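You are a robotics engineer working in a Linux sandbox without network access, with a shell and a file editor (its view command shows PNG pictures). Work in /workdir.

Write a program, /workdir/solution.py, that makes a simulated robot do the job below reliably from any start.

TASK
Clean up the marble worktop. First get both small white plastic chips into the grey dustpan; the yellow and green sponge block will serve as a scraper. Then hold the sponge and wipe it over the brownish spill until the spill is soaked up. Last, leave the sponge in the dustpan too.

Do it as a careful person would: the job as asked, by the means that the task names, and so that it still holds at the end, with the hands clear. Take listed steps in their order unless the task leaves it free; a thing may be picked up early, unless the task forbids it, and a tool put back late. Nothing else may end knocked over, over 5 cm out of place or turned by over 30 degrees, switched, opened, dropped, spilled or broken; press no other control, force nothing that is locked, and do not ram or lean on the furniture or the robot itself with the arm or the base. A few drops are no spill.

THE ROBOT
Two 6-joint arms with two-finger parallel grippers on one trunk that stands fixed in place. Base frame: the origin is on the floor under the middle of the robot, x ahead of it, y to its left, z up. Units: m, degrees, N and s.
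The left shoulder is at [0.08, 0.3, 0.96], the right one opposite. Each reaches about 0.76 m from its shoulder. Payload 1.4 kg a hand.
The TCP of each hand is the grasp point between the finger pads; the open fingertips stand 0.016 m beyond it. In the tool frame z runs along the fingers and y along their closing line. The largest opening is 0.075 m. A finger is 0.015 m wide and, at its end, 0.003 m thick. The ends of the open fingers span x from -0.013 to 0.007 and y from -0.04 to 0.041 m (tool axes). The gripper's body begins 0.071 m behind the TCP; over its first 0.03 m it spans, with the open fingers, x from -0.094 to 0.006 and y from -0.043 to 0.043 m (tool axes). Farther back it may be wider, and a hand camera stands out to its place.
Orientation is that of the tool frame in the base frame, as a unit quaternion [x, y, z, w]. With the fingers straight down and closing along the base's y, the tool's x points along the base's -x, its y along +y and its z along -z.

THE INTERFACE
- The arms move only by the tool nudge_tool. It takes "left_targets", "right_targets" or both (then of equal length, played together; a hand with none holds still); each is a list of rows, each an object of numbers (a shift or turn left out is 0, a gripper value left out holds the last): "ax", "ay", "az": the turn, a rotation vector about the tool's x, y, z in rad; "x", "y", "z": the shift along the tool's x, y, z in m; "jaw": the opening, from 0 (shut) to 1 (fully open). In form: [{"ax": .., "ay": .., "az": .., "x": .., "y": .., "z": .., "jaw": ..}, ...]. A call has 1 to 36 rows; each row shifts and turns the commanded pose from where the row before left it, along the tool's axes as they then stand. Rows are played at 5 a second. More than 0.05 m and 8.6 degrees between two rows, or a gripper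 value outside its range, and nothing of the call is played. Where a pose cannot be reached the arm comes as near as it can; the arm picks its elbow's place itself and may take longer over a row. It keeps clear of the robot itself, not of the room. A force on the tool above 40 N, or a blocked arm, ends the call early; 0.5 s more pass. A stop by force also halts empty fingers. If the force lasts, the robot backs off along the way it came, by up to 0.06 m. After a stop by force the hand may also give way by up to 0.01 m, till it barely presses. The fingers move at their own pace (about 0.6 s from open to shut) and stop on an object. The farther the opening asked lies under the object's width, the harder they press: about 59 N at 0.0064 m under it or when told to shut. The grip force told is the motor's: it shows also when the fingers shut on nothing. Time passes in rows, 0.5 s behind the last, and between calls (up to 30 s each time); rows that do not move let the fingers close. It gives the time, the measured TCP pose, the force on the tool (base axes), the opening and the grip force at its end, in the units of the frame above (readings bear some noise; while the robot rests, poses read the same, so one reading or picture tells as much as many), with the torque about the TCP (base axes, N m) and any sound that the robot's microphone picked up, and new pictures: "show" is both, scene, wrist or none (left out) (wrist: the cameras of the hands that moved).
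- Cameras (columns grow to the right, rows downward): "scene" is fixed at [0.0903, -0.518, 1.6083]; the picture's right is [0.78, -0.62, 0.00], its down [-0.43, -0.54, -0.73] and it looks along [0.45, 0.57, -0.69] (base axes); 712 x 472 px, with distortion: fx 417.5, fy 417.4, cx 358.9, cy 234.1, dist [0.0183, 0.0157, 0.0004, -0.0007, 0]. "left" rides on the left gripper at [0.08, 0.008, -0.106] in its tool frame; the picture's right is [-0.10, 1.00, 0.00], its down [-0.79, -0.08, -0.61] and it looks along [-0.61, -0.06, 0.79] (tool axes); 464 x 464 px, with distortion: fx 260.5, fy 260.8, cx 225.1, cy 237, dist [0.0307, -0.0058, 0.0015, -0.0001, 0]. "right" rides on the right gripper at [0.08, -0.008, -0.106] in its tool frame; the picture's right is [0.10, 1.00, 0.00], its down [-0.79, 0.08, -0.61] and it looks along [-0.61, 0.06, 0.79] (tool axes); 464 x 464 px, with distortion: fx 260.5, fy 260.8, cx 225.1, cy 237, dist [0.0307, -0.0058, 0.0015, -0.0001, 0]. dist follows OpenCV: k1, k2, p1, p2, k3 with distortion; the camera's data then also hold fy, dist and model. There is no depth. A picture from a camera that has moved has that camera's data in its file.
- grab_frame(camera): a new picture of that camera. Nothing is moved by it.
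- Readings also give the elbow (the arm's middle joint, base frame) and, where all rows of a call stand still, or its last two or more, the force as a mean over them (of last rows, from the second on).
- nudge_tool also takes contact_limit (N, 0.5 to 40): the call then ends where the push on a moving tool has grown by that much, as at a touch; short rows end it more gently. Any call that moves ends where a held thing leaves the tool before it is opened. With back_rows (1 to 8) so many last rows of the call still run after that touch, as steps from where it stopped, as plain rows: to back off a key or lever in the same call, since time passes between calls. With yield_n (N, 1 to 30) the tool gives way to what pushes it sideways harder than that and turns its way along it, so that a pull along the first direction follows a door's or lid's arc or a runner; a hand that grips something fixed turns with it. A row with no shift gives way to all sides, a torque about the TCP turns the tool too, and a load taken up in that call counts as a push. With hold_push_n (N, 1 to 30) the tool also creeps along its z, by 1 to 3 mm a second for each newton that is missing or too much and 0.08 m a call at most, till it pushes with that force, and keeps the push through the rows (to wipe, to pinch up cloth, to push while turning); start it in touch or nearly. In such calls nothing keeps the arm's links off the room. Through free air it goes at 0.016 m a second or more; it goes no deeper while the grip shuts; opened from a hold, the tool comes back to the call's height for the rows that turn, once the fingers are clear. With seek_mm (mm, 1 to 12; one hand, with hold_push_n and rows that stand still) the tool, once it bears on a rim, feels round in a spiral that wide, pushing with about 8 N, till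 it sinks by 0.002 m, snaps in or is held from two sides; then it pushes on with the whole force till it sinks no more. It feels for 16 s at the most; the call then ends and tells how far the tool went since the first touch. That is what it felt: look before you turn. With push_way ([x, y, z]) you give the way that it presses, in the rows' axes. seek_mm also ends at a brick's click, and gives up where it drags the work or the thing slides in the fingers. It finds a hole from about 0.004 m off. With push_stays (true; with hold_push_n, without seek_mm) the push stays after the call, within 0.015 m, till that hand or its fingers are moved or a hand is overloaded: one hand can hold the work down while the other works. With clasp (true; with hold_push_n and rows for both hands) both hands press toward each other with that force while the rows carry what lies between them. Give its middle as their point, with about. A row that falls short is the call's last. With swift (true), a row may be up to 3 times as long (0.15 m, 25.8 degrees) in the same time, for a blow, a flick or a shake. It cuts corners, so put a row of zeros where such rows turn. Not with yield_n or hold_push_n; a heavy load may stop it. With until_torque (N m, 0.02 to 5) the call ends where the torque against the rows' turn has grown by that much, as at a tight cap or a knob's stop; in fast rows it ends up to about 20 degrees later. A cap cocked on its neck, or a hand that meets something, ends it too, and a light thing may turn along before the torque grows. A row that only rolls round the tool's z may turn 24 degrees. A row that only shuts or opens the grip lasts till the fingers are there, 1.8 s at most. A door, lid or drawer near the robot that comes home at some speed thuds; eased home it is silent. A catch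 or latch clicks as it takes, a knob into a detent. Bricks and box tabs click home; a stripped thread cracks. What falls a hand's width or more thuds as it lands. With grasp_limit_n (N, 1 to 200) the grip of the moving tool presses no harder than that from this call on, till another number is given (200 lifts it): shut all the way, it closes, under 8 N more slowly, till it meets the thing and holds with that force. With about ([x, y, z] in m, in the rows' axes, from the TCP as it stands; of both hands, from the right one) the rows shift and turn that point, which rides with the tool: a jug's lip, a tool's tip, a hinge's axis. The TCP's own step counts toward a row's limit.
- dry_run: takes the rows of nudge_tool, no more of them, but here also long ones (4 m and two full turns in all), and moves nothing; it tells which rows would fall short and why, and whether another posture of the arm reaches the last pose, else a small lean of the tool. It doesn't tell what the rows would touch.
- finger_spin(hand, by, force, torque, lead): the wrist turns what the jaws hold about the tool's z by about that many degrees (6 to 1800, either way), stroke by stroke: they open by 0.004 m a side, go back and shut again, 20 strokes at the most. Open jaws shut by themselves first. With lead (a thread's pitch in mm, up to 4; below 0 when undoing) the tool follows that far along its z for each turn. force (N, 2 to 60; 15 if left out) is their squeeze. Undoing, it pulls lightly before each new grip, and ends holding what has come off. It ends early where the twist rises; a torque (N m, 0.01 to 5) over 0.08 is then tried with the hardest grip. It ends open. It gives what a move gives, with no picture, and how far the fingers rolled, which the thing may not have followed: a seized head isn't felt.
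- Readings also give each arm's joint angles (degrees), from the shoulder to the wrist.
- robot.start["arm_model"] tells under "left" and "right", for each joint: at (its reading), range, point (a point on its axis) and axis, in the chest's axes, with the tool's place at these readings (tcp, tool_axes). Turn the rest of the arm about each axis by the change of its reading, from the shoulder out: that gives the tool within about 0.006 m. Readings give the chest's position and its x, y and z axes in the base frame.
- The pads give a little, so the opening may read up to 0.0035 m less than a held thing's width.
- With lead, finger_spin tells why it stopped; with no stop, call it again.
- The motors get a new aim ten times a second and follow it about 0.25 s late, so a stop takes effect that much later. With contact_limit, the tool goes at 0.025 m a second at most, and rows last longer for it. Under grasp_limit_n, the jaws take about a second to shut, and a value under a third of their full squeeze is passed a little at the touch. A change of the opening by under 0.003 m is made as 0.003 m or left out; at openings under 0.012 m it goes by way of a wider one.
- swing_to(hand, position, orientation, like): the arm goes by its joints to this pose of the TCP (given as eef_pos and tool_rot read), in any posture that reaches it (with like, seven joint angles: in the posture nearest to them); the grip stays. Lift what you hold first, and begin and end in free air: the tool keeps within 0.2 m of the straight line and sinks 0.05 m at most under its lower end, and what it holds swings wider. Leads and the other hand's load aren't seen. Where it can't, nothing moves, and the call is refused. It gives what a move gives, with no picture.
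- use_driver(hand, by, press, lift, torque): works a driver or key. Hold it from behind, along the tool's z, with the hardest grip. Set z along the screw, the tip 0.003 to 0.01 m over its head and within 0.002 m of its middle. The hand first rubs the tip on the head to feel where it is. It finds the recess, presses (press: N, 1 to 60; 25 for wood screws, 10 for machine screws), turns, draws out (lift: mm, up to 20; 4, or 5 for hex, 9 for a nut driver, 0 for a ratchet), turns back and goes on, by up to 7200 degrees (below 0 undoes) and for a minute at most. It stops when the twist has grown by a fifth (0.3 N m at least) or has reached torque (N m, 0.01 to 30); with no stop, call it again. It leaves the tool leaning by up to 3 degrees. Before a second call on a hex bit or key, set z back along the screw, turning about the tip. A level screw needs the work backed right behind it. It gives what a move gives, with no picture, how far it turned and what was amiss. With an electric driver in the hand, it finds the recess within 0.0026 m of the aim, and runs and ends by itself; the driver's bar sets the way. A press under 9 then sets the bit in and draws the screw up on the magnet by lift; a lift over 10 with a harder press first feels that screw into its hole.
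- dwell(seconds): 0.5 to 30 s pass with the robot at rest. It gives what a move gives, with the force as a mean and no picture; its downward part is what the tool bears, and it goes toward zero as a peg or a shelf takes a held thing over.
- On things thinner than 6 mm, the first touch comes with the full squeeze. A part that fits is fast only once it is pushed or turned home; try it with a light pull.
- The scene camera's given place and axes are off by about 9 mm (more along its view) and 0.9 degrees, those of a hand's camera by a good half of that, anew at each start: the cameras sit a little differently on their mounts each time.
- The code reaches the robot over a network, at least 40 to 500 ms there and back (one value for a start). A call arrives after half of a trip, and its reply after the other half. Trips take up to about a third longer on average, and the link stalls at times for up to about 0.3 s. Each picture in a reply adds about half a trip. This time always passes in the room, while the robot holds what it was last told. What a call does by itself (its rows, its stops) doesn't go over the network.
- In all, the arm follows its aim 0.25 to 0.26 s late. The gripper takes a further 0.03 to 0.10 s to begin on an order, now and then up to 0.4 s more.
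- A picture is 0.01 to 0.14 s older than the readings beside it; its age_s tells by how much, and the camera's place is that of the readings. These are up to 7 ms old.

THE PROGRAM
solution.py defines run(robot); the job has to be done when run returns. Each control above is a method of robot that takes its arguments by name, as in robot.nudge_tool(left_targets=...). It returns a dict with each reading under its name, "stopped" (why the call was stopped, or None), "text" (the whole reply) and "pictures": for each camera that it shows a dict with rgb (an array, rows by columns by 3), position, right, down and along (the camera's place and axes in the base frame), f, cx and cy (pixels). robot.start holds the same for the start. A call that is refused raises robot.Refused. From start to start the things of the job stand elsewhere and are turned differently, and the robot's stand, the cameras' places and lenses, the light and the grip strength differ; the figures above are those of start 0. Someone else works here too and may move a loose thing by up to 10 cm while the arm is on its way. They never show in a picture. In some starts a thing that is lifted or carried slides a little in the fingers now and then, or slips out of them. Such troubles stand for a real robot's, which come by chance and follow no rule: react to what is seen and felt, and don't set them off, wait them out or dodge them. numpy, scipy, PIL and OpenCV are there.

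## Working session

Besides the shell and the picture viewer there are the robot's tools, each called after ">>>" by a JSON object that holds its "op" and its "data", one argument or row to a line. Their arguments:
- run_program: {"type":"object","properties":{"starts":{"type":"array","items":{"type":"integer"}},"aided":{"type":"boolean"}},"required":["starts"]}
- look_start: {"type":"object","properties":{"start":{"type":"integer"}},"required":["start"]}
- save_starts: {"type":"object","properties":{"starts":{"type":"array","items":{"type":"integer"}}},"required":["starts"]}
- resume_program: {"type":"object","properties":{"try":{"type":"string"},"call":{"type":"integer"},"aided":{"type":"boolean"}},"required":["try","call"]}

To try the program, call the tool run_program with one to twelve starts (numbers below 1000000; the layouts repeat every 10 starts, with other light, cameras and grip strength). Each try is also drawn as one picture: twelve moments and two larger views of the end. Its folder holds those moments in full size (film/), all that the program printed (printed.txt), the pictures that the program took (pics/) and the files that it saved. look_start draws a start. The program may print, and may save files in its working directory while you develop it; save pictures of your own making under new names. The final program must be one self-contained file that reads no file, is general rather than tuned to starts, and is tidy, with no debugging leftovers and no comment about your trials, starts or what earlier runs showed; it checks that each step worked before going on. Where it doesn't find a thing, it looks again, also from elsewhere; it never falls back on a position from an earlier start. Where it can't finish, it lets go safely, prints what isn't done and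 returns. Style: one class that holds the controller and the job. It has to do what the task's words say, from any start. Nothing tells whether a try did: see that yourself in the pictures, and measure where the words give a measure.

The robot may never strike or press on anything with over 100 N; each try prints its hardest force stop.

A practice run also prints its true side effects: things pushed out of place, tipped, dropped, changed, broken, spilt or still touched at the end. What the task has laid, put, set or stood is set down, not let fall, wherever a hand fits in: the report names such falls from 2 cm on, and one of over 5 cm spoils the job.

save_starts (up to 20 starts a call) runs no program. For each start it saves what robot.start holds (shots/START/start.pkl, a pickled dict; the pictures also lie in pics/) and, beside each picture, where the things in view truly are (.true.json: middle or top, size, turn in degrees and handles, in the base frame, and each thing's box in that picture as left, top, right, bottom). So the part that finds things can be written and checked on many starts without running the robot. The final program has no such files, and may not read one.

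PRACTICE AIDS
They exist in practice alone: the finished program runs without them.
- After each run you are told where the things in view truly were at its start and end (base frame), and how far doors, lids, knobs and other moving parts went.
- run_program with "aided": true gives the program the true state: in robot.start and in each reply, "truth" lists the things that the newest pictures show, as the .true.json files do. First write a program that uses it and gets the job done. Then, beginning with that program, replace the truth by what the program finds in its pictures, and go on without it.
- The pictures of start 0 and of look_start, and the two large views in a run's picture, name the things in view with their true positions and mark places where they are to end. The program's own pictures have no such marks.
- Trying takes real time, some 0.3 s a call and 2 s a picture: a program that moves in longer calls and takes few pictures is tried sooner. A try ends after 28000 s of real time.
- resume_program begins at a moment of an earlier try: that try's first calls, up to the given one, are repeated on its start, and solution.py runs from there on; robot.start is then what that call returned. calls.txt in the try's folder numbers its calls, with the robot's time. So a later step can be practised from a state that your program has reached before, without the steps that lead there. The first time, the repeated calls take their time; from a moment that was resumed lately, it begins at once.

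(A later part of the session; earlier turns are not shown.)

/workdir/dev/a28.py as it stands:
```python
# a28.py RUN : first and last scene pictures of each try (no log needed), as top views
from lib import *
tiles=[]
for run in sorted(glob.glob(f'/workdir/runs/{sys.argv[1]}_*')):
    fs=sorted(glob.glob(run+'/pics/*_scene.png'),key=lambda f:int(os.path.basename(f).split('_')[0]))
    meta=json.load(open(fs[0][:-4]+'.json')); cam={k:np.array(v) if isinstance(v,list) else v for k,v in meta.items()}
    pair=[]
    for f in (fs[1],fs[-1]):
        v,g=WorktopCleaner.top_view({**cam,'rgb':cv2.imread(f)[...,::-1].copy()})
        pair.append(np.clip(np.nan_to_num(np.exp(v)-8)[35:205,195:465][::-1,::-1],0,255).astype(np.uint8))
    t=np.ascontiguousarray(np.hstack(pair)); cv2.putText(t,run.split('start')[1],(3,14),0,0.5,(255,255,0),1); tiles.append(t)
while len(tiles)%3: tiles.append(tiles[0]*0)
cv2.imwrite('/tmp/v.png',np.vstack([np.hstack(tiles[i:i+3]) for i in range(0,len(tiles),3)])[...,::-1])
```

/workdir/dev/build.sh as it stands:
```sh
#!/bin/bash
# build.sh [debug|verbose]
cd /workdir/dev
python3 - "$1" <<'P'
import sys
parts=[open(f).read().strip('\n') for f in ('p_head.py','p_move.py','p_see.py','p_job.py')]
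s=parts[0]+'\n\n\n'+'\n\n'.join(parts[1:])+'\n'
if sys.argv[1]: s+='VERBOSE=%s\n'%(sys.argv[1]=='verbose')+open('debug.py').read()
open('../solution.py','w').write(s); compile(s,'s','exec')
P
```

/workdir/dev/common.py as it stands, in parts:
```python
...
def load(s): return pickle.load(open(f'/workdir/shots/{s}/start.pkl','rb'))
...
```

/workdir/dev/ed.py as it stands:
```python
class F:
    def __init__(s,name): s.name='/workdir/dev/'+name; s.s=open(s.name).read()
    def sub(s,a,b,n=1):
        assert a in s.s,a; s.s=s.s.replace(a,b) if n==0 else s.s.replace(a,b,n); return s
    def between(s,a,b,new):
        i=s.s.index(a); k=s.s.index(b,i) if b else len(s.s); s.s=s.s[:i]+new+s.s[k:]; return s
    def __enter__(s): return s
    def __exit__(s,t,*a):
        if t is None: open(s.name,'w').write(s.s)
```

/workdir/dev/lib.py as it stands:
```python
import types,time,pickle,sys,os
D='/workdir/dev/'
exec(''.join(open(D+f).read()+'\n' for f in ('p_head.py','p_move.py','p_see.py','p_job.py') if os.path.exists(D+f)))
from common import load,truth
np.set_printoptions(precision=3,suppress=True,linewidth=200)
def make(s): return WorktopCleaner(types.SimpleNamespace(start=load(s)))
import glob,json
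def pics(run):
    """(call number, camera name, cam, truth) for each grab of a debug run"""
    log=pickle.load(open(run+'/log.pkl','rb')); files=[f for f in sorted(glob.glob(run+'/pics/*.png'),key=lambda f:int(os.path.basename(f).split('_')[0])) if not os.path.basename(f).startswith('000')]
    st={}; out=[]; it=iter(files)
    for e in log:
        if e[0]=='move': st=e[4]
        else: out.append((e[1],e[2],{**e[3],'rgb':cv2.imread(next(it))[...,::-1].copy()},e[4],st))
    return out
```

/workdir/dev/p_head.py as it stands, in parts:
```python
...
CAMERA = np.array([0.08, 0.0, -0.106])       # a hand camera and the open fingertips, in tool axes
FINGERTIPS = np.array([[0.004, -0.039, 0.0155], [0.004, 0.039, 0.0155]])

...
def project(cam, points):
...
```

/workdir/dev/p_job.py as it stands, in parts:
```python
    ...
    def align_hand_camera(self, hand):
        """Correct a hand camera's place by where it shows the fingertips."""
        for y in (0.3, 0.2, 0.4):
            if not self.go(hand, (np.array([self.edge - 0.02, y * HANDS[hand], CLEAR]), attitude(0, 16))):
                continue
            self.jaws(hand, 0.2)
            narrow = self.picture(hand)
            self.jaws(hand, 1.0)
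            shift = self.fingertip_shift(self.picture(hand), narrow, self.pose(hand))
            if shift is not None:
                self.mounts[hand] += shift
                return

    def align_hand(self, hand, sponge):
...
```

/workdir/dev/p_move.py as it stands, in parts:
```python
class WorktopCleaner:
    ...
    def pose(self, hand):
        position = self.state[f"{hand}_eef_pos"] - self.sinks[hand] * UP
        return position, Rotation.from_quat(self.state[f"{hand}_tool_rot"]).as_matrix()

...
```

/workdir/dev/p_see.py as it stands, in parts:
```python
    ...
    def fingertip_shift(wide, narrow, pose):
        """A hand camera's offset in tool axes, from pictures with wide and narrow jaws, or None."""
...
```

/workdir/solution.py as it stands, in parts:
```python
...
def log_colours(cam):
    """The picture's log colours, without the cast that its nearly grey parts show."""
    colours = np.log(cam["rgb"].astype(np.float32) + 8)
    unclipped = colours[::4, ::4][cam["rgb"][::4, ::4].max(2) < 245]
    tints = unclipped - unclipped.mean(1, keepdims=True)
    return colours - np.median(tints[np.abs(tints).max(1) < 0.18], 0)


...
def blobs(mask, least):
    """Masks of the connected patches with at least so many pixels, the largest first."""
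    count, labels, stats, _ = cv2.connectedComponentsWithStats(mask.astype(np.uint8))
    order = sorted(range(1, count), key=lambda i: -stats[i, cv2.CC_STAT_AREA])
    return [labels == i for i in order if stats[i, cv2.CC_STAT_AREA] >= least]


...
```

```bash
cd /workdir/dev && grep -n "def fingertip_shift" -B1 -A40 p_see.py; python3 - <<'E'
import glob,re,numpy as np
rows={}
for f in sorted(glob.glob('/workdir/runs/0[3-6]*/dbg.txt')):
    l=open(f).read().strip().split('\n')[-1]
    if not l.startswith('mounts'): continue
    a=[np.array(eval('['+x+']')) for x in re.findall(r'array\(\[([^\]]*)\]\)',l)[:4]]
    rows[f.split('/')[3]]=a
M=np.array([r[i] for r in rows.values() for i in (0,1)]); L=np.array([r[i] for r in rows.values() for i in (2,3)])
print(len(M), M.mean(0).round(4), M.std(0).round(4)); print(np.percentile(np.linalg.norm(M,axis=1),[50,90,97,99,100]).round(4)); print(np.percentile(np.linalg.norm(L,axis=1),[50,90,97,99,100]).round(1))
for k,r in rows.items():
    for i in (0,1):
        if np.linalg.norm(r[i])>0.0135: print(k,i,r[i],r[2+i])
E
```

```text
30-    @staticmethod
31:    def fingertip_shift(wide, narrow, pose):
32-        """A hand camera's offset in tool axes, from pictures with wide and narrow jaws, or None."""
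33-        position, rotation = pose
34-        darker = (log_colours(narrow) - log_colours(wide)).max(2) > 0.25
35-        rows, columns = np.indices(darker.shape)
36-        tips = position + FINGERTIPS @ rotation.T
37-        seen = []
38-        for tip, root in zip(project(wide, tips), project(wide, tips - 0.02 * rotation[:, 2])):
39-            finger = blobs(darker & (np.hypot(columns - tip[0], rows - tip[1]) < 36), 40)
40-            if not finger:
41-                return None
42-            pixels = np.argwhere(finger[0])[:, ::-1]
43-            seen.append(pixels[np.argsort(pixels @ (root - tip))[:5]].mean(0))
44-        fit = least_squares(lambda shift: np.r_[(project(wide, tips - rotation @ shift) - seen).ravel(), shift / 0.003],
45-                            np.zeros(3), x_scale=0.005)
46-        return fit.x if np.abs(fit.fun[:4]).max() < 3.5 and norm(fit.x) < 0.02 else None
47-
48-    @staticmethod
49-    def sponge_masks(cam):
50-        """For each patch that may be the sponge, the masks of its green layer and of all of it."""
51-        r, g, b = np.moveaxis(cv2.GaussianBlur(log_colours(cam), (0, 0), 0.7), -1, 0)
52-        tint = (r + g) / 2 - b
53-        deep = morph((g - r > 0.18) & (g - b > 0.08), cv2.MORPH_OPEN, 3)
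54-        green = morph((g - r > 0.1) & (g - b > 0.0), cv2.MORPH_OPEN, 3)
55-        yellow = (tint > 0.3) & around((tint > 0.45) & (r - g < 0.2) & ~green, 2, 3)
56-        for pad in [pad for pad in blobs(morph(green, cv2.MORPH_CLOSE, 3), 20) if deep[pad].mean() > 0.2][:6]:
57-            yield pad, next(whole for whole in blobs(morph(pad | yellow, cv2.MORPH_CLOSE, 5), 20) if whole[pad].any())
58-
59-    def find_sponge(self, cam, near, within, **hints):
60-        """The sponge's pose if it shows within a distance of a place, or None."""
61-        for masks in self.sponge_masks(cam):
62-            ray = cast(cam, np.argwhere(masks[1]).mean(0)[::-1], TOP + SPONGE[2] / 2)[0] - cam["position"]
63-            by_size = cam["f"] * SPONGE[0] / np.sqrt(masks[1].sum())
64-            middle = cam["position"] + ray * min(1.0, by_size / norm(ray))
65-            if (np.abs(middle - near)[:2] < np.add(within, 0.03)).all() and abs(middle[2] - TOP) < 0.1:
66-                sponge = self.fit_sponge(cam, masks, middle, **hints)
67-                if sponge["misfit"] < 0.06 and (np.abs(sponge["at"] - near)[:2] < within).all():
68-                    return sponge
69-        return None
70-
71-    @staticmethod
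314 [-0.0005  0.     -0.0014] [0.0045 0.0033 0.0043]
[0.0064 0.01   0.0121 0.0142 0.0198]
[ 3.7  6.7  9.3 11.  22.5]
037_start54 1 [ 0.008  0.001 -0.012] [ 2.871  1.59  -2.195]
049_start92 0 [-0.01   0.005  0.011] [ 0.37  -5.035 -0.214]
050_start171 1 [-0.013 -0.003  0.007] [0. 0. 0.]
060_start21 1 [ 0.004  0.011 -0.016] [ 5.155 -1.747 -4.658]
```

```bash
cd /workdir/dev && ./build.sh && ls /workdir/runs/060_start21/pics | grep right | head -8; python3 - <<'E'
import sys,pickle,glob,cv2,numpy as np
sys.path.insert(0,'/workdir'); import solution as S
from scipy.spatial.transform import Rotation
out=[]
for run in ('060_start21','060_start1'):
    log=pickle.load(open(f'/workdir/runs/{run}/log.pkl','rb'))
    files=sorted(glob.glob(f'/workdir/runs/{run}/pics/*_right.png'))
    files=[f for f in files if not f.split('/')[-1].startswith('000')][:2]
    pics=[(i,e) for i,e in enumerate(log) if e[0]=='pic' and e[2]=='right'][:2]
    cams=[{**{k:np.array(v) if isinstance(v,list) else v for k,v in e[3].items()},'rgb':cv2.imread(f)[...,::-1].copy()} for (i,e),f in zip(pics,files)]
    st=log[pics[1][0]-1][4]; pose=np.array(st['right_eef_pos']),Rotation.from_quat(st['right_tool_rot']).as_matrix()
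    sh=S.WorktopCleaner.fingertip_shift(cams[1],cams[0],pose); print(run,files,sh,st['right_width'])
    tips=pose[0]+S.FINGERTIPS@pose[1].T
    for c in cams:
        im=cv2.resize(c['rgb'][...,::-1],None,fx=1.5,fy=1.5)
        for p in S.project(cams[1],tips): cv2.circle(im,tuple((p*1.5).astype(int)),3,(0,0,255),1)
        for p in S.project(cams[1],tips-pose[1]@sh): cv2.circle(im,tuple((p*1.5).astype(int)),3,(0,255,0),1)
        out.append(im[200:600])
cv2.imwrite('/tmp/v.png',np.vstack([np.hstack(out[:2]),np.hstack(out[2:])]))
E
```

```text
000_right.json
000_right.png
121_right.json
121_right.png
123_right.json
123_right.png
235_right.json
235_right.png
060_start21 ['/workdir/runs/060_start21/pics/121_right.png', '/workdir/runs/060_start21/pics/123_right.png'] [ 0.00402639  0.01067529 -0.01638058] 0.0749
060_start1 ['/workdir/runs/060_start1/pics/108_right.png', '/workdir/runs/060_start1/pics/110_right.png'] [ 0.0033845  -0.001454   -0.00306998] 0.0746
```

View /tmp/v.png

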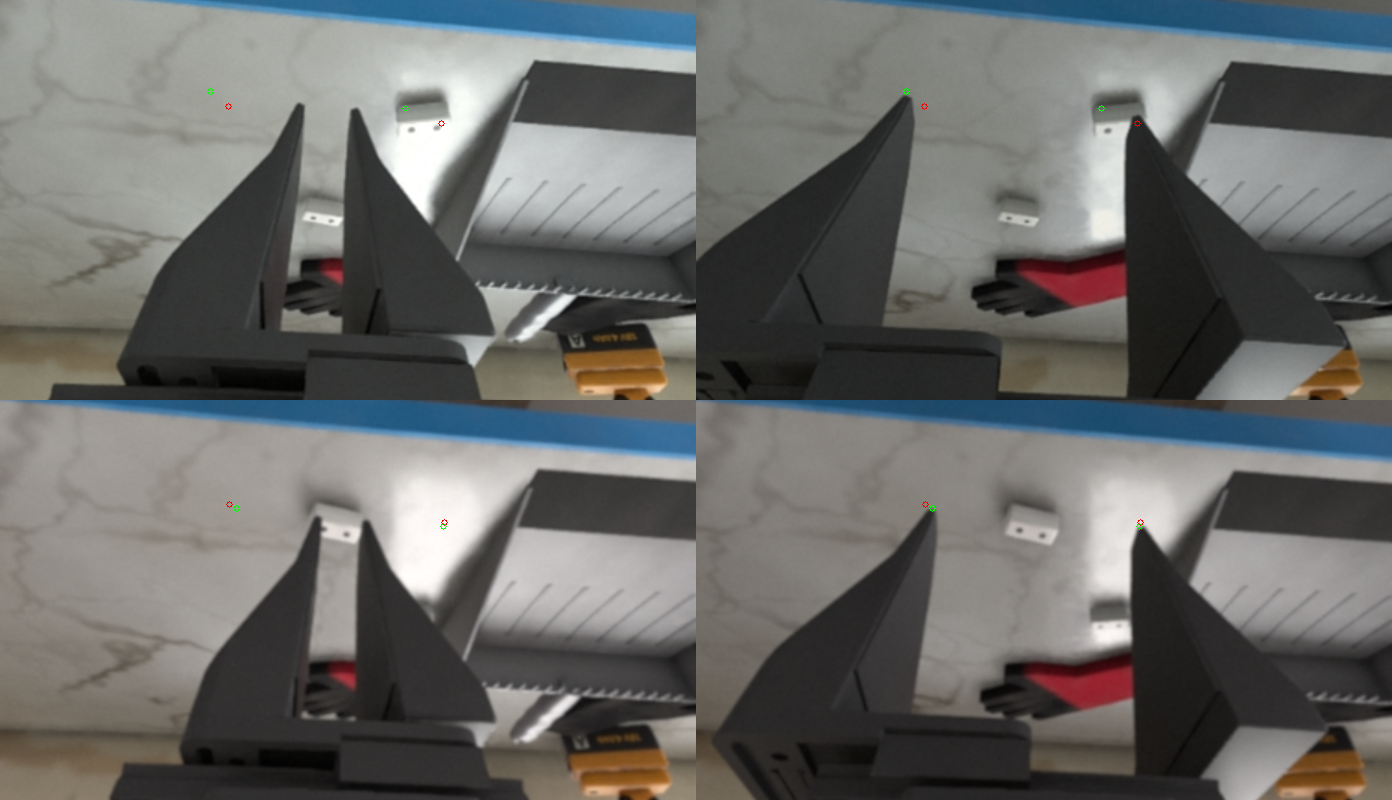

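```bash
cd /workdir/dev && cp /workdir/solution.py /tmp/old_sol.py && cat > /tmp/e.py <<'E'
import sys; sys.path.insert(0,'/workdir/dev')
from ed import F
with F('p_see.py') as f:
    f.sub('''        darker = (log_colours(narrow) - log_colours(wide)).max(2) > 0.25
        rows, columns = np.indices(darker.shape)
''','''        colours = log_colours(wide)
        darker, grey = (log_colours(narrow) - colours).max(2) > 0.25, colours.mean(2)
        rows, columns = np.indices(darker.shape)
''')
    f.sub('''            finger = blobs(darker & (np.hypot(columns - tip[0], rows - tip[1]) < 36), 40)
''','''            near = np.hypot(columns - tip[0], rows - tip[1]) < 36
            black, marble = np.percentile(grey[near], [3, 60])
            finger = blobs(darker & near & (grey < 0.35 * black + 0.65 * marble), 40)
''')
E
python3 /tmp/e.py && ./build.sh && cat > t60.py <<'E'
import sys,pickle,glob,cv2,numpy as np
sys.path[:0]=['/workdir','/tmp']; import solution as S, old_sol as O
from scipy.spatial.transform import Rotation
from multiprocessing import Pool
def one(d):
    res=[]
    try: log=pickle.load(open(d+'/log.pkl','rb'))
    except Exception: return res
    for hand in ('left','right'):
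        files=[f for f in sorted(glob.glob(f'{d}/pics/*_{hand}.png')) if not f.split('/')[-1].startswith('000')]
        pics=[(i,e) for i,e in enumerate(log) if e[0]=='pic' and e[2]==hand]
        if len(pics)<2 or len(files)<len(pics): continue
        files=files[-len(pics):][:2]; pics=pics[:2]
        a,b=log[pics[0][0]-1],log[pics[1][0]-1]
        if a[0]!='move' or b[0]!='move' or a[4][hand+'_width']>0.02 or b[4][hand+'_width']<0.07: continue
        cams=[{**{k:np.array(v) if isinstance(v,list) else v for k,v in e[3].items()},'rgb':cv2.imread(f)[...,::-1].copy()} for (i,e),f in zip(pics,files)]
        st=b[4]; pose=np.array(st[hand+'_eef_pos']),Rotation.from_quat(st[hand+'_tool_rot']).as_matrix()
        r=[M.WorktopCleaner.fingertip_shift(cams[1],cams[0],pose) for M in (O,S)]
        res.append((d.split('/')[-1],hand,*[np.full(3,np.nan) if x is None else x for x in r],files[1],cams[1],pose))
    return res
if __name__=='__main__':
    R=[x for r in Pool(4).map(one,sorted(glob.glob('/workdir/runs/0[3-6]*'))) for x in r]
    o,n=np.array([r[2] for r in R]),np.array([r[3] for r in R])
    print(len(R),'none old/new',np.isnan(o[:,0]).sum(),np.isnan(n[:,0]).sum(),'mean diff',np.nanmedian(n-o,0).round(4),'std',np.nanstd(o,0).round(4),np.nanstd(n,0).round(4))
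    out=[]
    for r in R:
        if not np.linalg.norm(r[2]-r[3])<0.002 or np.linalg.norm(r[3])>0.0125:
            print(r[0],r[1],r[2].round(4),r[3].round(4)); c,pose=r[5],r[6]; tips=pose[0]+S.FINGERTIPS@pose[1].T
            im=c['rgb'][...,::-1].copy()
            for sh,col in ((r[2],(0,0,255)),(r[3],(0,255,0))):
                if not np.isnan(sh[0]):
                    for p in S.project(c,tips-pose[1]@sh): cv2.circle(im,tuple(p.round().astype(int)),2,col,1)
            im=cv2.resize(im[150:280,110:350],None,fx=1.6,fy=1.6); cv2.putText(im,r[0]+r[1][0],(2,12),0,0.45,(0,255,255)); out.append(im)
    out=out[:20]; out+=[out[0]*0]*(-len(out)%4)
    cv2.imwrite('/tmp/v.png',np.vstack([np.hstack(out[i:i+4]) for i in range(0,len(out),4)]))
E
python3 t60.py
```

```text
288 none old/new 36 25 mean diff [-0.      0.      0.0005] std [0.0042 0.0034 0.0044] [0.0043 0.0033 0.0043]
030_start1 left [nan nan nan] [nan nan nan]
030_start1 right [ 0.0027 -0.0013 -0.0022] [ 0.0025 -0.0013 -0.0002]
031_start0 left [nan nan nan] [-0.0034 -0.0046  0.0002]
033_start0 left [nan nan nan] [nan nan nan]
037_start54 right [ 0.0082  0.0015 -0.012 ] [ 0.0065  0.0011 -0.0092]
037_start56 left [nan nan nan] [nan nan nan]
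037_start56 right [nan nan nan] [-0.0003  0.0009 -0.0058]
037_start58 left [nan nan nan] [nan nan nan]
037_start71 left [nan nan nan] [nan nan nan]
040_start60 left [nan nan nan] [nan nan nan]
040_start68 right [nan nan nan] [-0.0113 -0.0019 -0.0006]
040_start81 right [nan nan nan] [-0.002  -0.0001 -0.0019]
040_start89 left [nan nan nan] [-0.0042 -0.0019 -0.    ]
040_start89 right [nan nan nan] [nan nan nan]
041_start1001 left [nan nan nan] [nan nan nan]
041_start64 left [nan nan nan] [nan nan nan]
044_start76 left [nan nan nan] [nan nan nan]
044_start76 right [-0.0086 -0.0002  0.0043] [-0.0096 -0.0003  0.006 ]
044_start82 left [nan nan nan] [nan nan nan]
045_start84 left [nan nan nan] [nan nan nan]
049_start1001 left [nan nan nan] [ 0.0002  0.0003 -0.0003]
049_start1001 right [nan nan nan] [ 0.0057  0.0011 -0.0081]
049_start101 left [nan nan nan] [nan nan nan]
049_start131 left [nan nan nan] [nan nan nan]
049_start151 left [nan nan nan] [nan nan nan]
049_start151 right [nan nan nan] [nan nan nan]
049_start92 left [-0.0103  0.0047  0.0109] [-0.0101  0.0048  0.0107]
050_start101 left [nan nan nan] [nan nan nan]
050_start102 left [nan nan nan] [nan nan nan]
050_start161 left [nan nan nan] [nan nan nan]
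050_start171 left [-0.0029 -0.0045 -0.0017] [-0.0043 -0.004   0.0007]
050_start171 right [nan nan nan] [-0.0132 -0.0033  0.007 ]
053_start11 left [nan nan nan] [nan nan nan]
053_start11 right [nan nan nan] [nan nan nan]
053_start19 right [nan nan nan] [nan nan nan]
054_start11 right [nan nan nan] [ 0.0014  0.0015 -0.0006]
054_start19 right [nan nan nan] [nan nan nan]
054_start31 right [nan nan nan] [-0.0028 -0.002   0.0006]
060_start10 left [-0.0097 -0.0002  0.0081] [-0.0095 -0.0005  0.0082]
060_start11 left [nan nan nan] [nan nan nan]
060_start21 right [ 0.004   0.0107 -0.0164] [-0.0053  0.0041  0.0035]
060_start24 right [nan nan nan] [ 0.0058  0.0032 -0.0067]
060_start8 left [nan nan nan] [nan nan nan]
```

View /tmp/v.png

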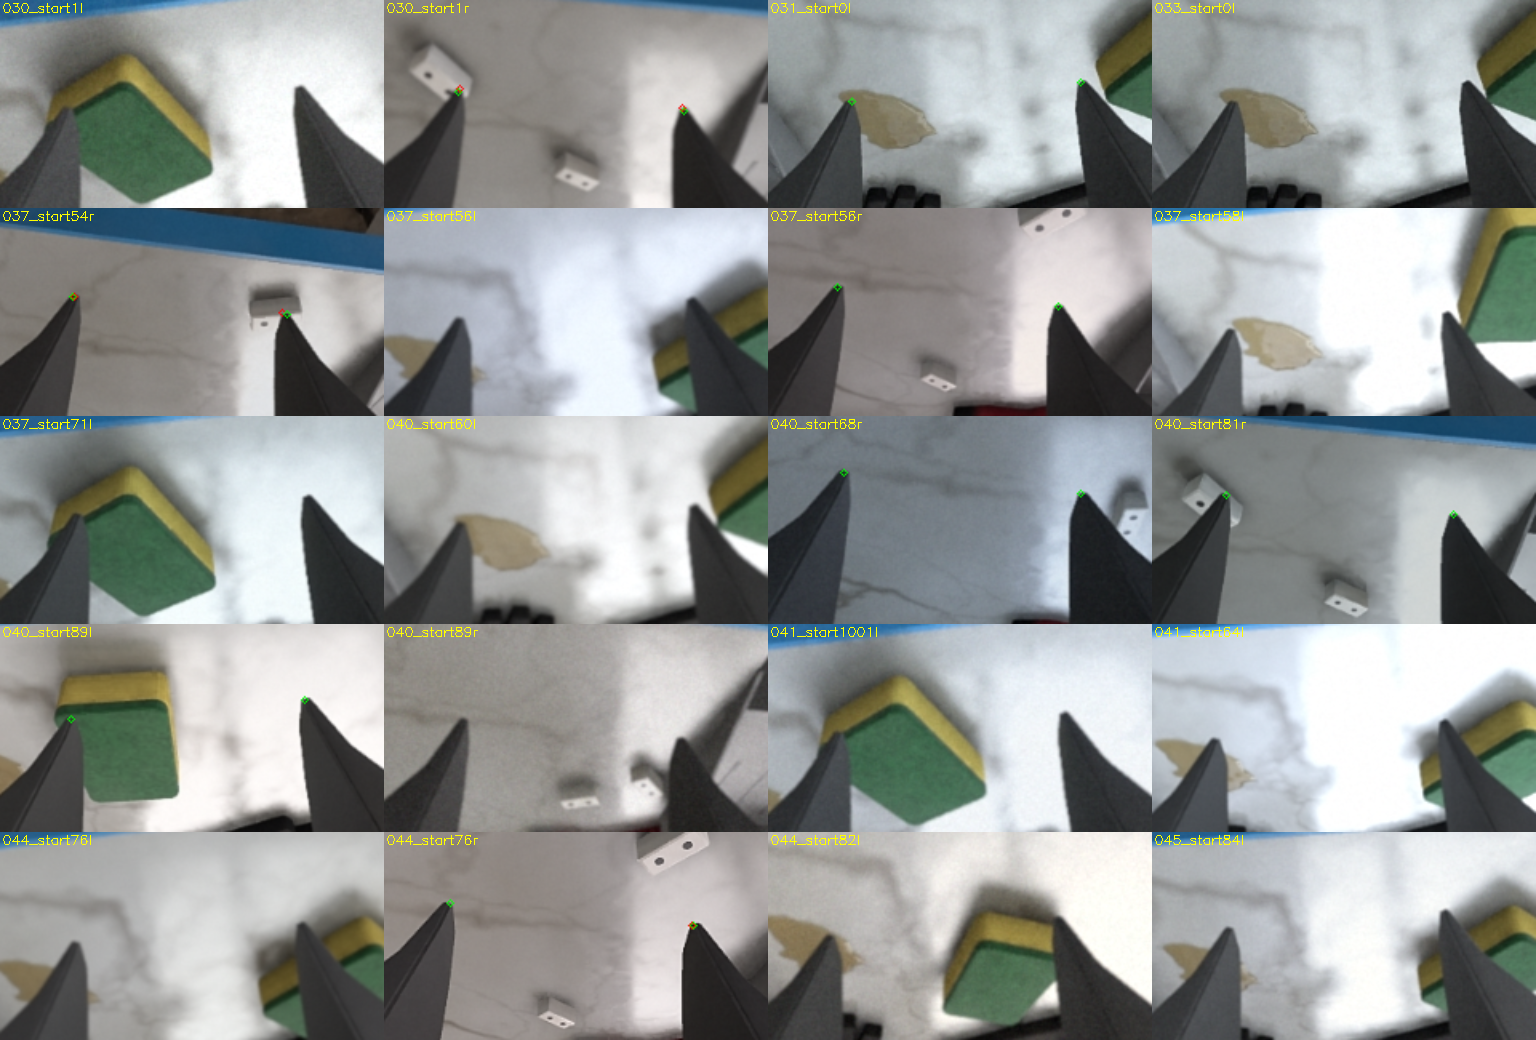

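```bash
cd /workdir/dev && cat > /tmp/e.py <<'E'
import sys; sys.path.insert(0,'/workdir/dev')
from ed import F
with F('p_job.py') as f:
    f.sub('''        """Correct a hand camera's place by where it shows the fingertips."""
        for y in (0.3, 0.2, 0.4):
''','''        """Correct a hand camera's place by where it shows the fingertips, against several backgrounds."""
        shifts = []
        for y in (0.2, 0.3, 0.4):
''')
    f.sub('''                self.mounts[hand] += shift
                return
''','''                shifts.append(shift)
        if shifts:
            self.mounts[hand] += np.median(shifts, 0)
''')
with F('p_head.py') as f:
    f.sub('[[0.004, -0.039, 0.0155], [0.004, 0.039, 0.0155]]','[[0.004, -0.039, 0.015], [0.004, 0.039, 0.015]]')
E
python3 /tmp/e.py && ./build.sh && cd .. && python3 -m py_compile solution.py && awk 'length>120' solution.py | wc -l; python3 -m pyflakes solution.py 2>&1 | head -3; grep -n "open(\|truth\|VERBOSE\|pickle" solution.py; wc -l solution.py; cp solution.py dev/final_061.py; ls runs | sed 's/.*start//' | sort -n | uniq | tr '\n' ' ' | cut -c1-900
```

```text
0
python3.13: No module named pyflakes
1454 solution.py
0 1 2 3 4 5 6 7 8 9 10 11 12 13 14 15 16 17 18 19 20 21 22 23 24 25 26 27 28 29 30 31 32 33 34 35 36 37 38 39 40 41 42 43 44 45 46 47 48 49 50 51 52 53 54 55 56 57 58 59 60 61 62 63 64 65 66 67 68 69 70 71 72 73 74 75 76 77 78 79 80 81 82 83 84 85 86 87 88 89 90 91 92 93 94 95 96 97 98 99 100 101 102 103 108 109 110 111 118 119 121 128 129 131 138 139 141 148 149 151 161 171 181 200 201 202 203 204 205 206 207 208 209 310 311 312 313 314 315 316 317 318 319 321 329 1001 1008 1009 1018 
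```

>>> {"op": "run_program", "data": {
  "starts": [400,401,402,403,404,405,406,407,408,409,411,419]
}}

```text
start 400: the program ran to its end; ended at 533 s after 366 calls; force stops 0; side effects: none; picture: runs/061_start400/film.png
truly, at the start (base frame, m): corner block middle [0.648, -0.13, 0.928], turned 149.0 degrees; dustpan middle [0.628, 0.04, 0.952], turned -180.0 degrees; corner block middle [0.648, -0.298, 0.928], turned 171.0 degrees; sponge middle [0.528, 0.438, 0.936]; top near drawer runner middle [0.705, -0.356, 0.818], slid to 0.0 (shut 0.0, open 0.4)
truly, at the end (base frame, m): corner block middle [0.587, 0.018, 0.932], turned 156.0 degrees; dustpan middle [0.631, 0.032, 0.952], turned -178.0 degrees; corner block middle [0.573, 0.056, 0.932], turned 164.0 degrees; sponge middle [0.543, -0.038, 0.942]
truly, parts that move: top near drawer runner slides from 0 (shut) to 400 (open) mm: 0 at the start, 0 to 0 on the way, 0 at the end; worktop drill trigger slides from 0 (shut) to 7 (open) mm: -0 at the start, -0 to -0 on the way, -0 at the end; worktop drill direction switch slides from -4 (shut) to 4 (open) mm: 4 at the start, 4 to 4 on the way, 4 at the end

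start 401: the program ran to its end; ended at 550 s after 375 calls; force stops 0; side effects: none; picture: runs/061_start401/film.png
truly, at the start (base frame, m): corner block middle [0.636, -0.285, 0.928], turned 59.0 degrees; dustpan middle [0.678, -0.06, 0.952], turned -180.0 degrees; corner block middle [0.546, -0.377, 0.928], turned 39.0 degrees; sponge middle [0.571, 0.269, 0.936]; work glove middle [0.83, -0.23, 0.929]
truly, at the end (base frame, m): corner block middle [0.62, -0.064, 0.932], turned -59.0 degrees; dustpan middle [0.682, -0.067, 0.952], turned -179.0 degrees; corner block middle [0.603, -0.09, 0.932], turned -85.0 degrees; sponge middle [0.613, -0.001, 0.94]
truly, parts that move: worktop drill trigger slides from 0 (shut) to 7 (open) mm: -0 at the start, -0 to -0 on the way, -0 at the end; worktop drill direction switch slides from -4 (shut) to 4 (open) mm: 4 at the start, 4 to 4 on the way, 4 at the end; top near drawer runner slides from 0 (shut) to 400 (open) mm: 0 at the start, 0 to 0 on the way, 0 at the end

start 402: the program ran to its end; ended at 545 s after 363 calls; force stops 0; side effects: none; picture: runs/061_start402/film.png
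truly, at the start (base frame, m): corner block middle [0.584, -0.17, 0.928], turned 69.0 degrees; dustpan middle [0.628, -0.01, 0.952], turned -180.0 degrees; corner block middle [0.619, -0.295, 0.928], turned -41.0 degrees; sponge middle [0.587, 0.327, 0.936]; work glove middle [0.746, 0.373, 0.929]
truly, at the end (base frame, m): corner block middle [0.603, -0.011, 0.932], turned -126.0 degrees; dustpan middle [0.619, -0.025, 0.952], turned 180.0 degrees; corner block middle [0.566, -0.043, 0.932], turned -69.0 degrees; sponge middle [0.56, 0.042, 0.94]
truly, parts that move: worktop drill trigger slides from 0 (shut) to 7 (open) mm: -0 at the start, -0 to -0 on the way, -0 at the end; worktop drill direction switch slides from -4 (shut) to 4 (open) mm: 4 at the start, 4 to 4 on the way, 4 at the end

start 403: the program ran to its end; ended at 566 s after 360 calls; force stops 0; side effects: none; picture: runs/061_start403/film.png
truly, at the start (base frame, m): corner block middle [0.553, -0.315, 0.928], turned 73.0 degrees; dustpan middle [0.628, -0.01, 0.952], turned -180.0 degrees; corner block middle [0.624, -0.283, 0.928], turned 111.0 degrees; sponge middle [0.502, 0.409, 0.936]; work glove middle [0.746, 0.373, 0.929]
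truly, at the end (base frame, m): corner block middle [0.578, -0.038, 0.932], turned -70.0 degrees; dustpan middle [0.634, -0.034, 0.952], turned -177.0 degrees; corner block middle [0.581, -0.007, 0.932], turned 20.0 degrees; sponge middle [0.545, -0.096, 0.942]
truly, parts that move: worktop drill trigger slides from 0 (shut) to 7 (open) mm: -0 at the start, -0 to -0 on the way, -0 at the end; worktop drill direction switch slides from -4 (shut) to 4 (open) mm: 4 at the start, 4 to 4 on the way, 4 at the end

start 404: the program ran to its end; ended at 561 s after 354 calls; force stops 0; side effects: none; picture: runs/061_start404/film.png
truly, at the start (base frame, m): corner block middle [0.48, -0.227, 0.928], turned -73.0 degrees; dustpan middle [0.628, -0.01, 0.952], turned -180.0 degrees; corner block middle [0.595, -0.157, 0.928], turned 168.0 degrees; sponge middle [0.565, 0.408, 0.936]; work glove middle [0.746, 0.373, 0.929]
truly, at the end (base frame, m): corner block middle [0.558, 0.005, 0.932], turned -90.0 degrees; dustpan middle [0.62, -0.017, 0.952], turned 180.0 degrees; corner block middle [0.617, 0.046, 0.931], turned 95.0 degrees; sponge middle [0.534, -0.049, 0.941]
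truly, parts that move: worktop drill direction switch slides from -4 (shut) to 4 (open) mm: 4 at the start, 4 to 4 on the way, 4 at the end; worktop drill trigger slides from 0 (shut) to 7 (open) mm: -0 at the start, -0 to -0 on the way, -0 at the end; top near drawer runner slides from 0 (shut) to 400 (open) mm: 0 at the start, 0 to 0 on the way, 0 at the end

start 405: the program ran to its end; ended at 566 s after 352 calls; force stops 0; side effects: none; picture: runs/061_start405/film.png
truly, at the start (base frame, m): corner block middle [0.661, -0.21, 0.928], turned -22.0 degrees; dustpan middle [0.628, -0.01, 0.952], turned -180.0 degrees; corner block middle [0.644, -0.325, 0.928], turned -76.0 degrees; sponge middle [0.496, 0.407, 0.936]
truly, at the end (base frame, m): corner block middle [0.575, -0.013, 0.932], turned -56.0 degrees; dustpan middle [0.632, -0.021, 0.952], turned -178.0 degrees; corner block middle [0.588, 0.0, 0.932], turned -59.0 degrees; sponge middle [0.543, -0.074, 0.942]
truly, parts that move: worktop drill trigger slides from 0 (shut) to 7 (open) mm: -0 at the start, -0 to -0 on the way, -0 at the end; worktop drill direction switch slides from -4 (shut) to 4 (open) mm: 4 at the start, 4 to 4 on the way, 4 at the end

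start 406: the program ran to its end; ended at 727 s after 361 calls; force stops 0; side effects: none; picture: runs/061_start406/film.png
truly, at the start (base frame, m): corner block middle [0.658, -0.285, 0.928], turned -128.0 degrees; dustpan middle [0.628, -0.01, 0.952], turned -180.0 degrees; corner block middle [0.463, -0.243, 0.928], turned -43.0 degrees; sponge middle [0.576, 0.402, 0.936]; work glove middle [0.746, 0.373, 0.929]
truly, at the end (base frame, m): corner block middle [0.582, -0.016, 0.932], turned 86.0 degrees; dustpan middle [0.631, -0.017, 0.952], turned 178.0 degrees; corner block middle [0.568, 0.007, 0.932], turned -100.0 degrees; sponge middle [0.547, -0.06, 0.941]
truly, parts that move: worktop drill direction switch slides from -4 (shut) to 4 (open) mm: 4 at the start, 4 to 4 on the way, 4 at the end; worktop drill trigger slides from 0 (shut) to 7 (open) mm: -0 at the start, -0 to -0 on the way, -0 at the end; top near drawer runner slides from 0 (shut) to 400 (open) mm: 0 at the start, 0 to 0 on the way, 0 at the end

start 407: the program ran to its end; ended at 551 s after 386 calls; force stops 0; side effects: none; picture: runs/061_start407/film.png
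truly, at the start (base frame, m): corner block middle [0.47, -0.252, 0.928], turned -84.0 degrees; dustpan middle [0.628, -0.01, 0.952], turned -180.0 degrees; corner block middle [0.532, -0.324, 0.928], turned -94.0 degrees; sponge middle [0.561, 0.324, 0.936]; work glove middle [0.746, 0.373, 0.929]
truly, at the end (base frame, m): corner block middle [0.572, 0.01, 0.932], turned -104.0 degrees; dustpan middle [0.626, -0.021, 0.952], turned -180.0 degrees; corner block middle [0.587, -0.024, 0.932], turned -77.0 degrees; sponge middle [0.534, -0.067, 0.942]
truly, parts that move: worktop drill direction switch slides from -4 (shut) to 4 (open) mm: 4 at the start, 4 to 4 on the way, 4 at the end; worktop drill trigger slides from 0 (shut) to 7 (open) mm: -0 at the start, -0 to -0 on the way, -0 at the end; top near drawer runner slides from 0 (shut) to 400 (open) mm: 0 at the start, 0 to 0 on the way, 0 at the end

start 408: the program ran to its end; ended at 522 s after 341 calls; force stops 0; side effects: none; picture: runs/061_start408/film.png
truly, at the start (base frame, m): corner block middle [0.52, -0.132, 0.928], turned 75.0 degrees; dustpan middle [0.628, 0.04, 0.952], turned -180.0 degrees; corner block middle [0.544, -0.175, 0.928], turned 11.0 degrees; sponge middle [0.496, 0.41, 0.936]; top near drawer runner middle [0.705, -0.356, 0.818], slid to 0.0 (shut 0.0, open 0.4)
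truly, at the end (base frame, m): corner block middle [0.574, 0.092, 0.932], turned -8.0 degrees; dustpan middle [0.622, 0.05, 0.952], turned 179.0 degrees; corner block middle [0.572, 0.064, 0.932], turned -61.0 degrees; sponge middle [0.556, -0.004, 0.94]
truly, parts that move: top near drawer runner slides from 0 (shut) to 400 (open) mm: 0 at the start, 0 to 0 on the way, 0 at the end; worktop drill trigger slides from 0 (shut) to 7 (open) mm: -0 at the start, -0 to -0 on the way, -0 at the end; worktop drill direction switch slides from -4 (shut) to 4 (open) mm: 4 at the start, 4 to 4 on the way, 4 at the end

start 409: the program ran to its end; ended at 603 s after 357 calls; force stops 0; side effects: none; picture: runs/061_start409/film.png
truly, at the start (base frame, m): corner block middle [0.597, -0.217, 0.928], turned -141.0 degrees; dustpan middle [0.628, -0.06, 0.952], turned -180.0 degrees; corner block middle [0.63, -0.27, 0.928], turned -66.0 degrees; sponge middle [0.526, 0.254, 0.936]; work glove middle [0.746, 0.323, 0.929]
truly, at the end (base frame, m): corner block middle [0.586, -0.093, 0.932], turned 58.0 degrees; dustpan middle [0.631, -0.073, 0.952], turned 178.0 degrees; corner block middle [0.597, -0.037, 0.932], turned 47.0 degrees; sponge middle [0.54, -0.059, 0.942]
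truly, parts that move: worktop drill trigger slides from 0 (shut) to 7 (open) mm: -0 at the start, -0 to -0 on the way, -0 at the end; worktop drill direction switch slides from -4 (shut) to 4 (open) mm: 4 at the start, 4 to 4 on the way, 4 at the end

start 411: the program ran to its end; ended at 581 s after 379 calls; force stops 0; side effects: none; picture: runs/061_start411/film.png
truly, at the start (base frame, m): corner block middle [0.636, -0.285, 0.928], turned 59.0 degrees; dustpan middle [0.678, -0.06, 0.952], turned -180.0 degrees; corner block middle [0.546, -0.377, 0.928], turned 39.0 degrees; sponge middle [0.571, 0.269, 0.936]; work glove middle [0.796, 0.323, 0.929]; work glove middle [0.83, -0.23, 0.929]
truly, at the end (base frame, m): corner block middle [0.605, -0.042, 0.932], turned -78.0 degrees; dustpan middle [0.667, -0.06, 0.952], turned 180.0 degrees; corner block middle [0.627, -0.066, 0.932], turned -84.0 degrees; sponge middle [0.587, 0.023, 0.94]
truly, parts that move: worktop drill trigger slides from 0 (shut) to 7 (open) mm: -0 at the start, -0 to -0 on the way, -0 at the end; worktop drill direction switch slides from -4 (shut) to 4 (open) mm: 4 at the start, 4 to 4 on the way, 4 at the end; top near drawer runner slides from 0 (shut) to 400 (open) mm: 0 at the start, 0 to 0 on the way, 0 at the end

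start 419: the program ran to its end; ended at 780 s after 476 calls; force stops 0; side effects: none; picture: runs/061_start419/film.png
truly, at the start (base frame, m): corner block middle [0.597, -0.217, 0.928], turned -141.0 degrees; dustpan middle [0.628, -0.06, 0.952], turned -180.0 degrees; corner block middle [0.63, -0.27, 0.928], turned -66.0 degrees; sponge middle [0.526, 0.254, 0.936]; work glove middle [0.746, 0.323, 0.929]
truly, at the end (base frame, m): corner block middle [0.575, -0.094, 0.932], turned 79.0 degrees; dustpan middle [0.62, -0.068, 0.952], turned -179.0 degrees; corner block middle [0.564, -0.058, 0.932], turned -64.0 degrees; sponge middle [0.554, -0.001, 0.94]
truly, parts that move: worktop drill direction switch slides from -4 (shut) to 4 (open) mm: 4 at the start, 4 to 4 on the way, 4 at the end; worktop drill trigger slides from 0 (shut) to 7 (open) mm: -0 at the start, -0 to -0 on the way, -0 at the end
```

```bash
cd /workdir/dev && python3 a28.py 061 >/dev/null 2>&1; cat /workdir/runs/061_*/printed.txt | head; grep -c . /workdir/runs/061_start419/calls.txt; ls /workdir/runs/061_start419/pics | grep -c png
```

```text
476
121
```

View /tmp/v.png

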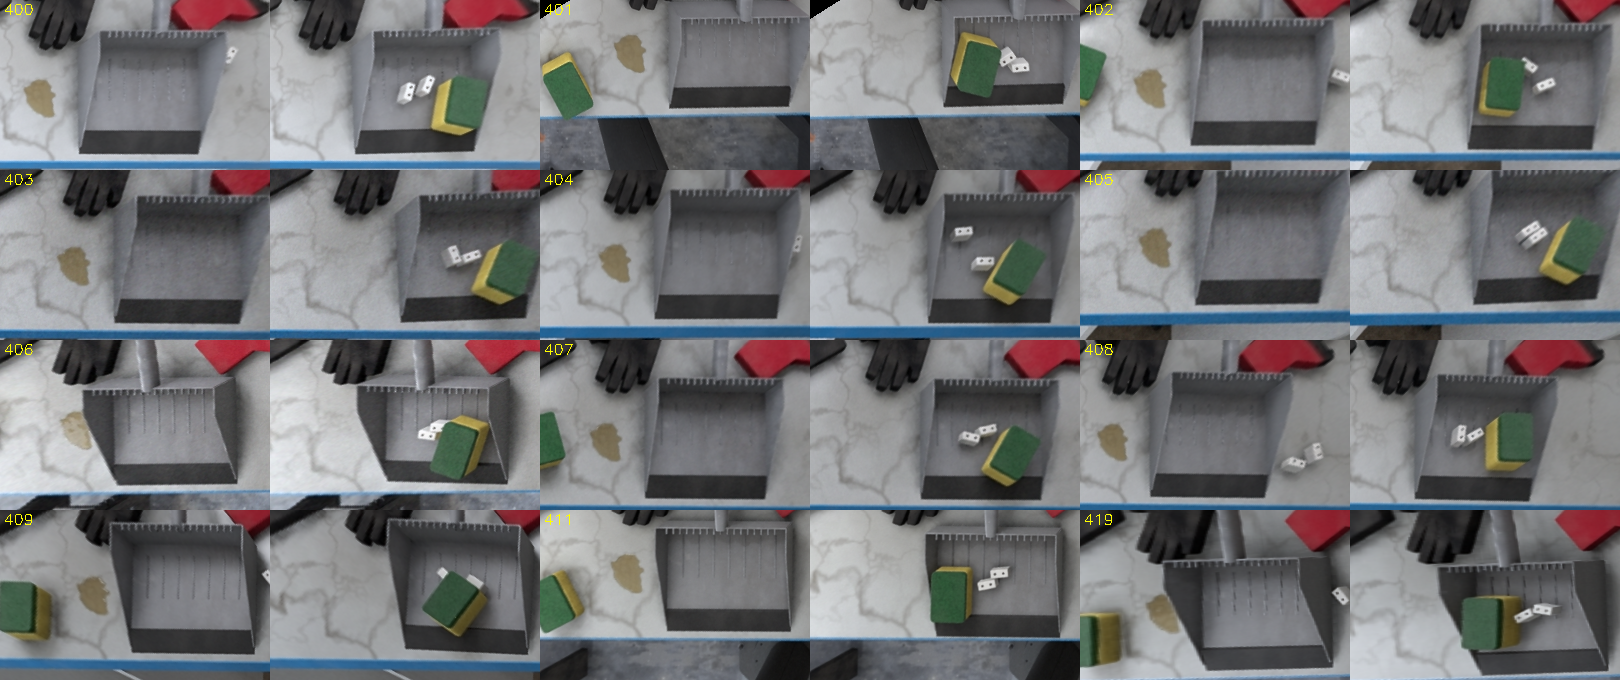

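View /workdir/runs/061_start419/film.png

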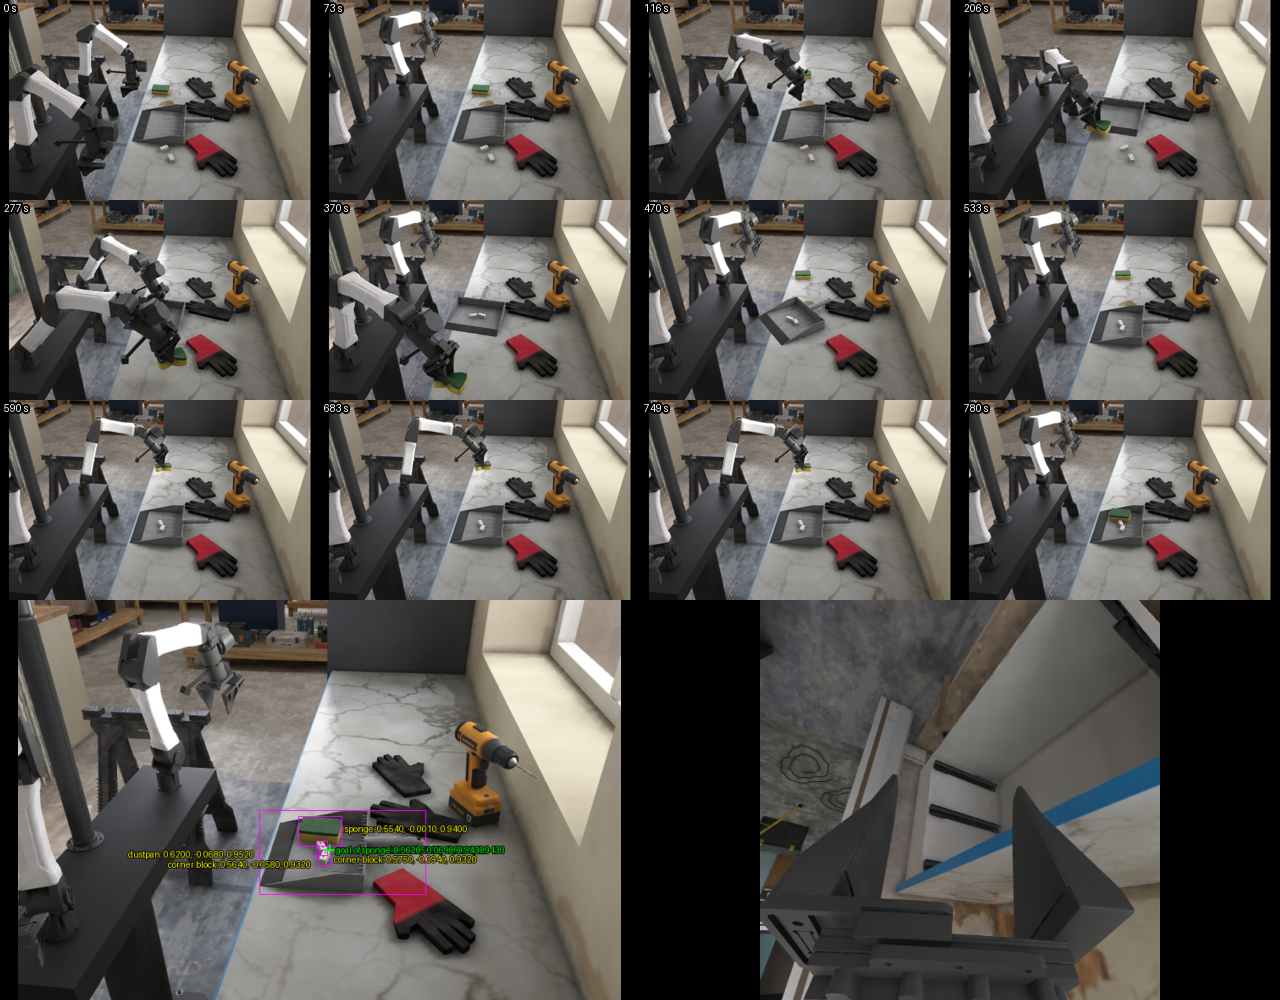

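```bash
cd /workdir/dev && python3 - <<'E'
import sys,glob,json,cv2,numpy as np
sys.path.insert(0,'/workdir'); import solution as S
d='/workdir/runs/061_start419/pics/'
fs=sorted(glob.glob(d+'*_scene.png')); print([f.split('/')[-1][:3] for f in fs][-16:])
j=json.load(open(fs[0][:-4]+'.json')); print(j.keys())
out=[]
for f in [fs[0]]+fs[-11:]:
    im=cv2.imread(f)
    c=cv2.resize(im[205:265,315:425],None,fx=3.5,fy=3.5,interpolation=cv2.INTER_CUBIC); cv2.putText(c,f.split('/')[-1][:3],(2,14),0,0.5,(0,255,255)); out.append(c)
ls=sorted(glob.glob(d+'*_left.png'))[-4:]
row=np.hstack([cv2.resize(cv2.imread(f),(385,385)) for f in ls])
cv2.imwrite('/tmp/v.png',np.vstack([np.hstack(out[i:i+4]) for i in (0,4,8)]+[row]))
E
```

```text
['333', '336', '350', '351', '352', '383', '399', '415', '432', '449', '466', '482', '496', '497', '516', '517']
dict_keys(['position', 'right', 'down', 'along', 'f', 'cx', 'cy', 'fy', 'dist', 'model', 'age_s'])
```

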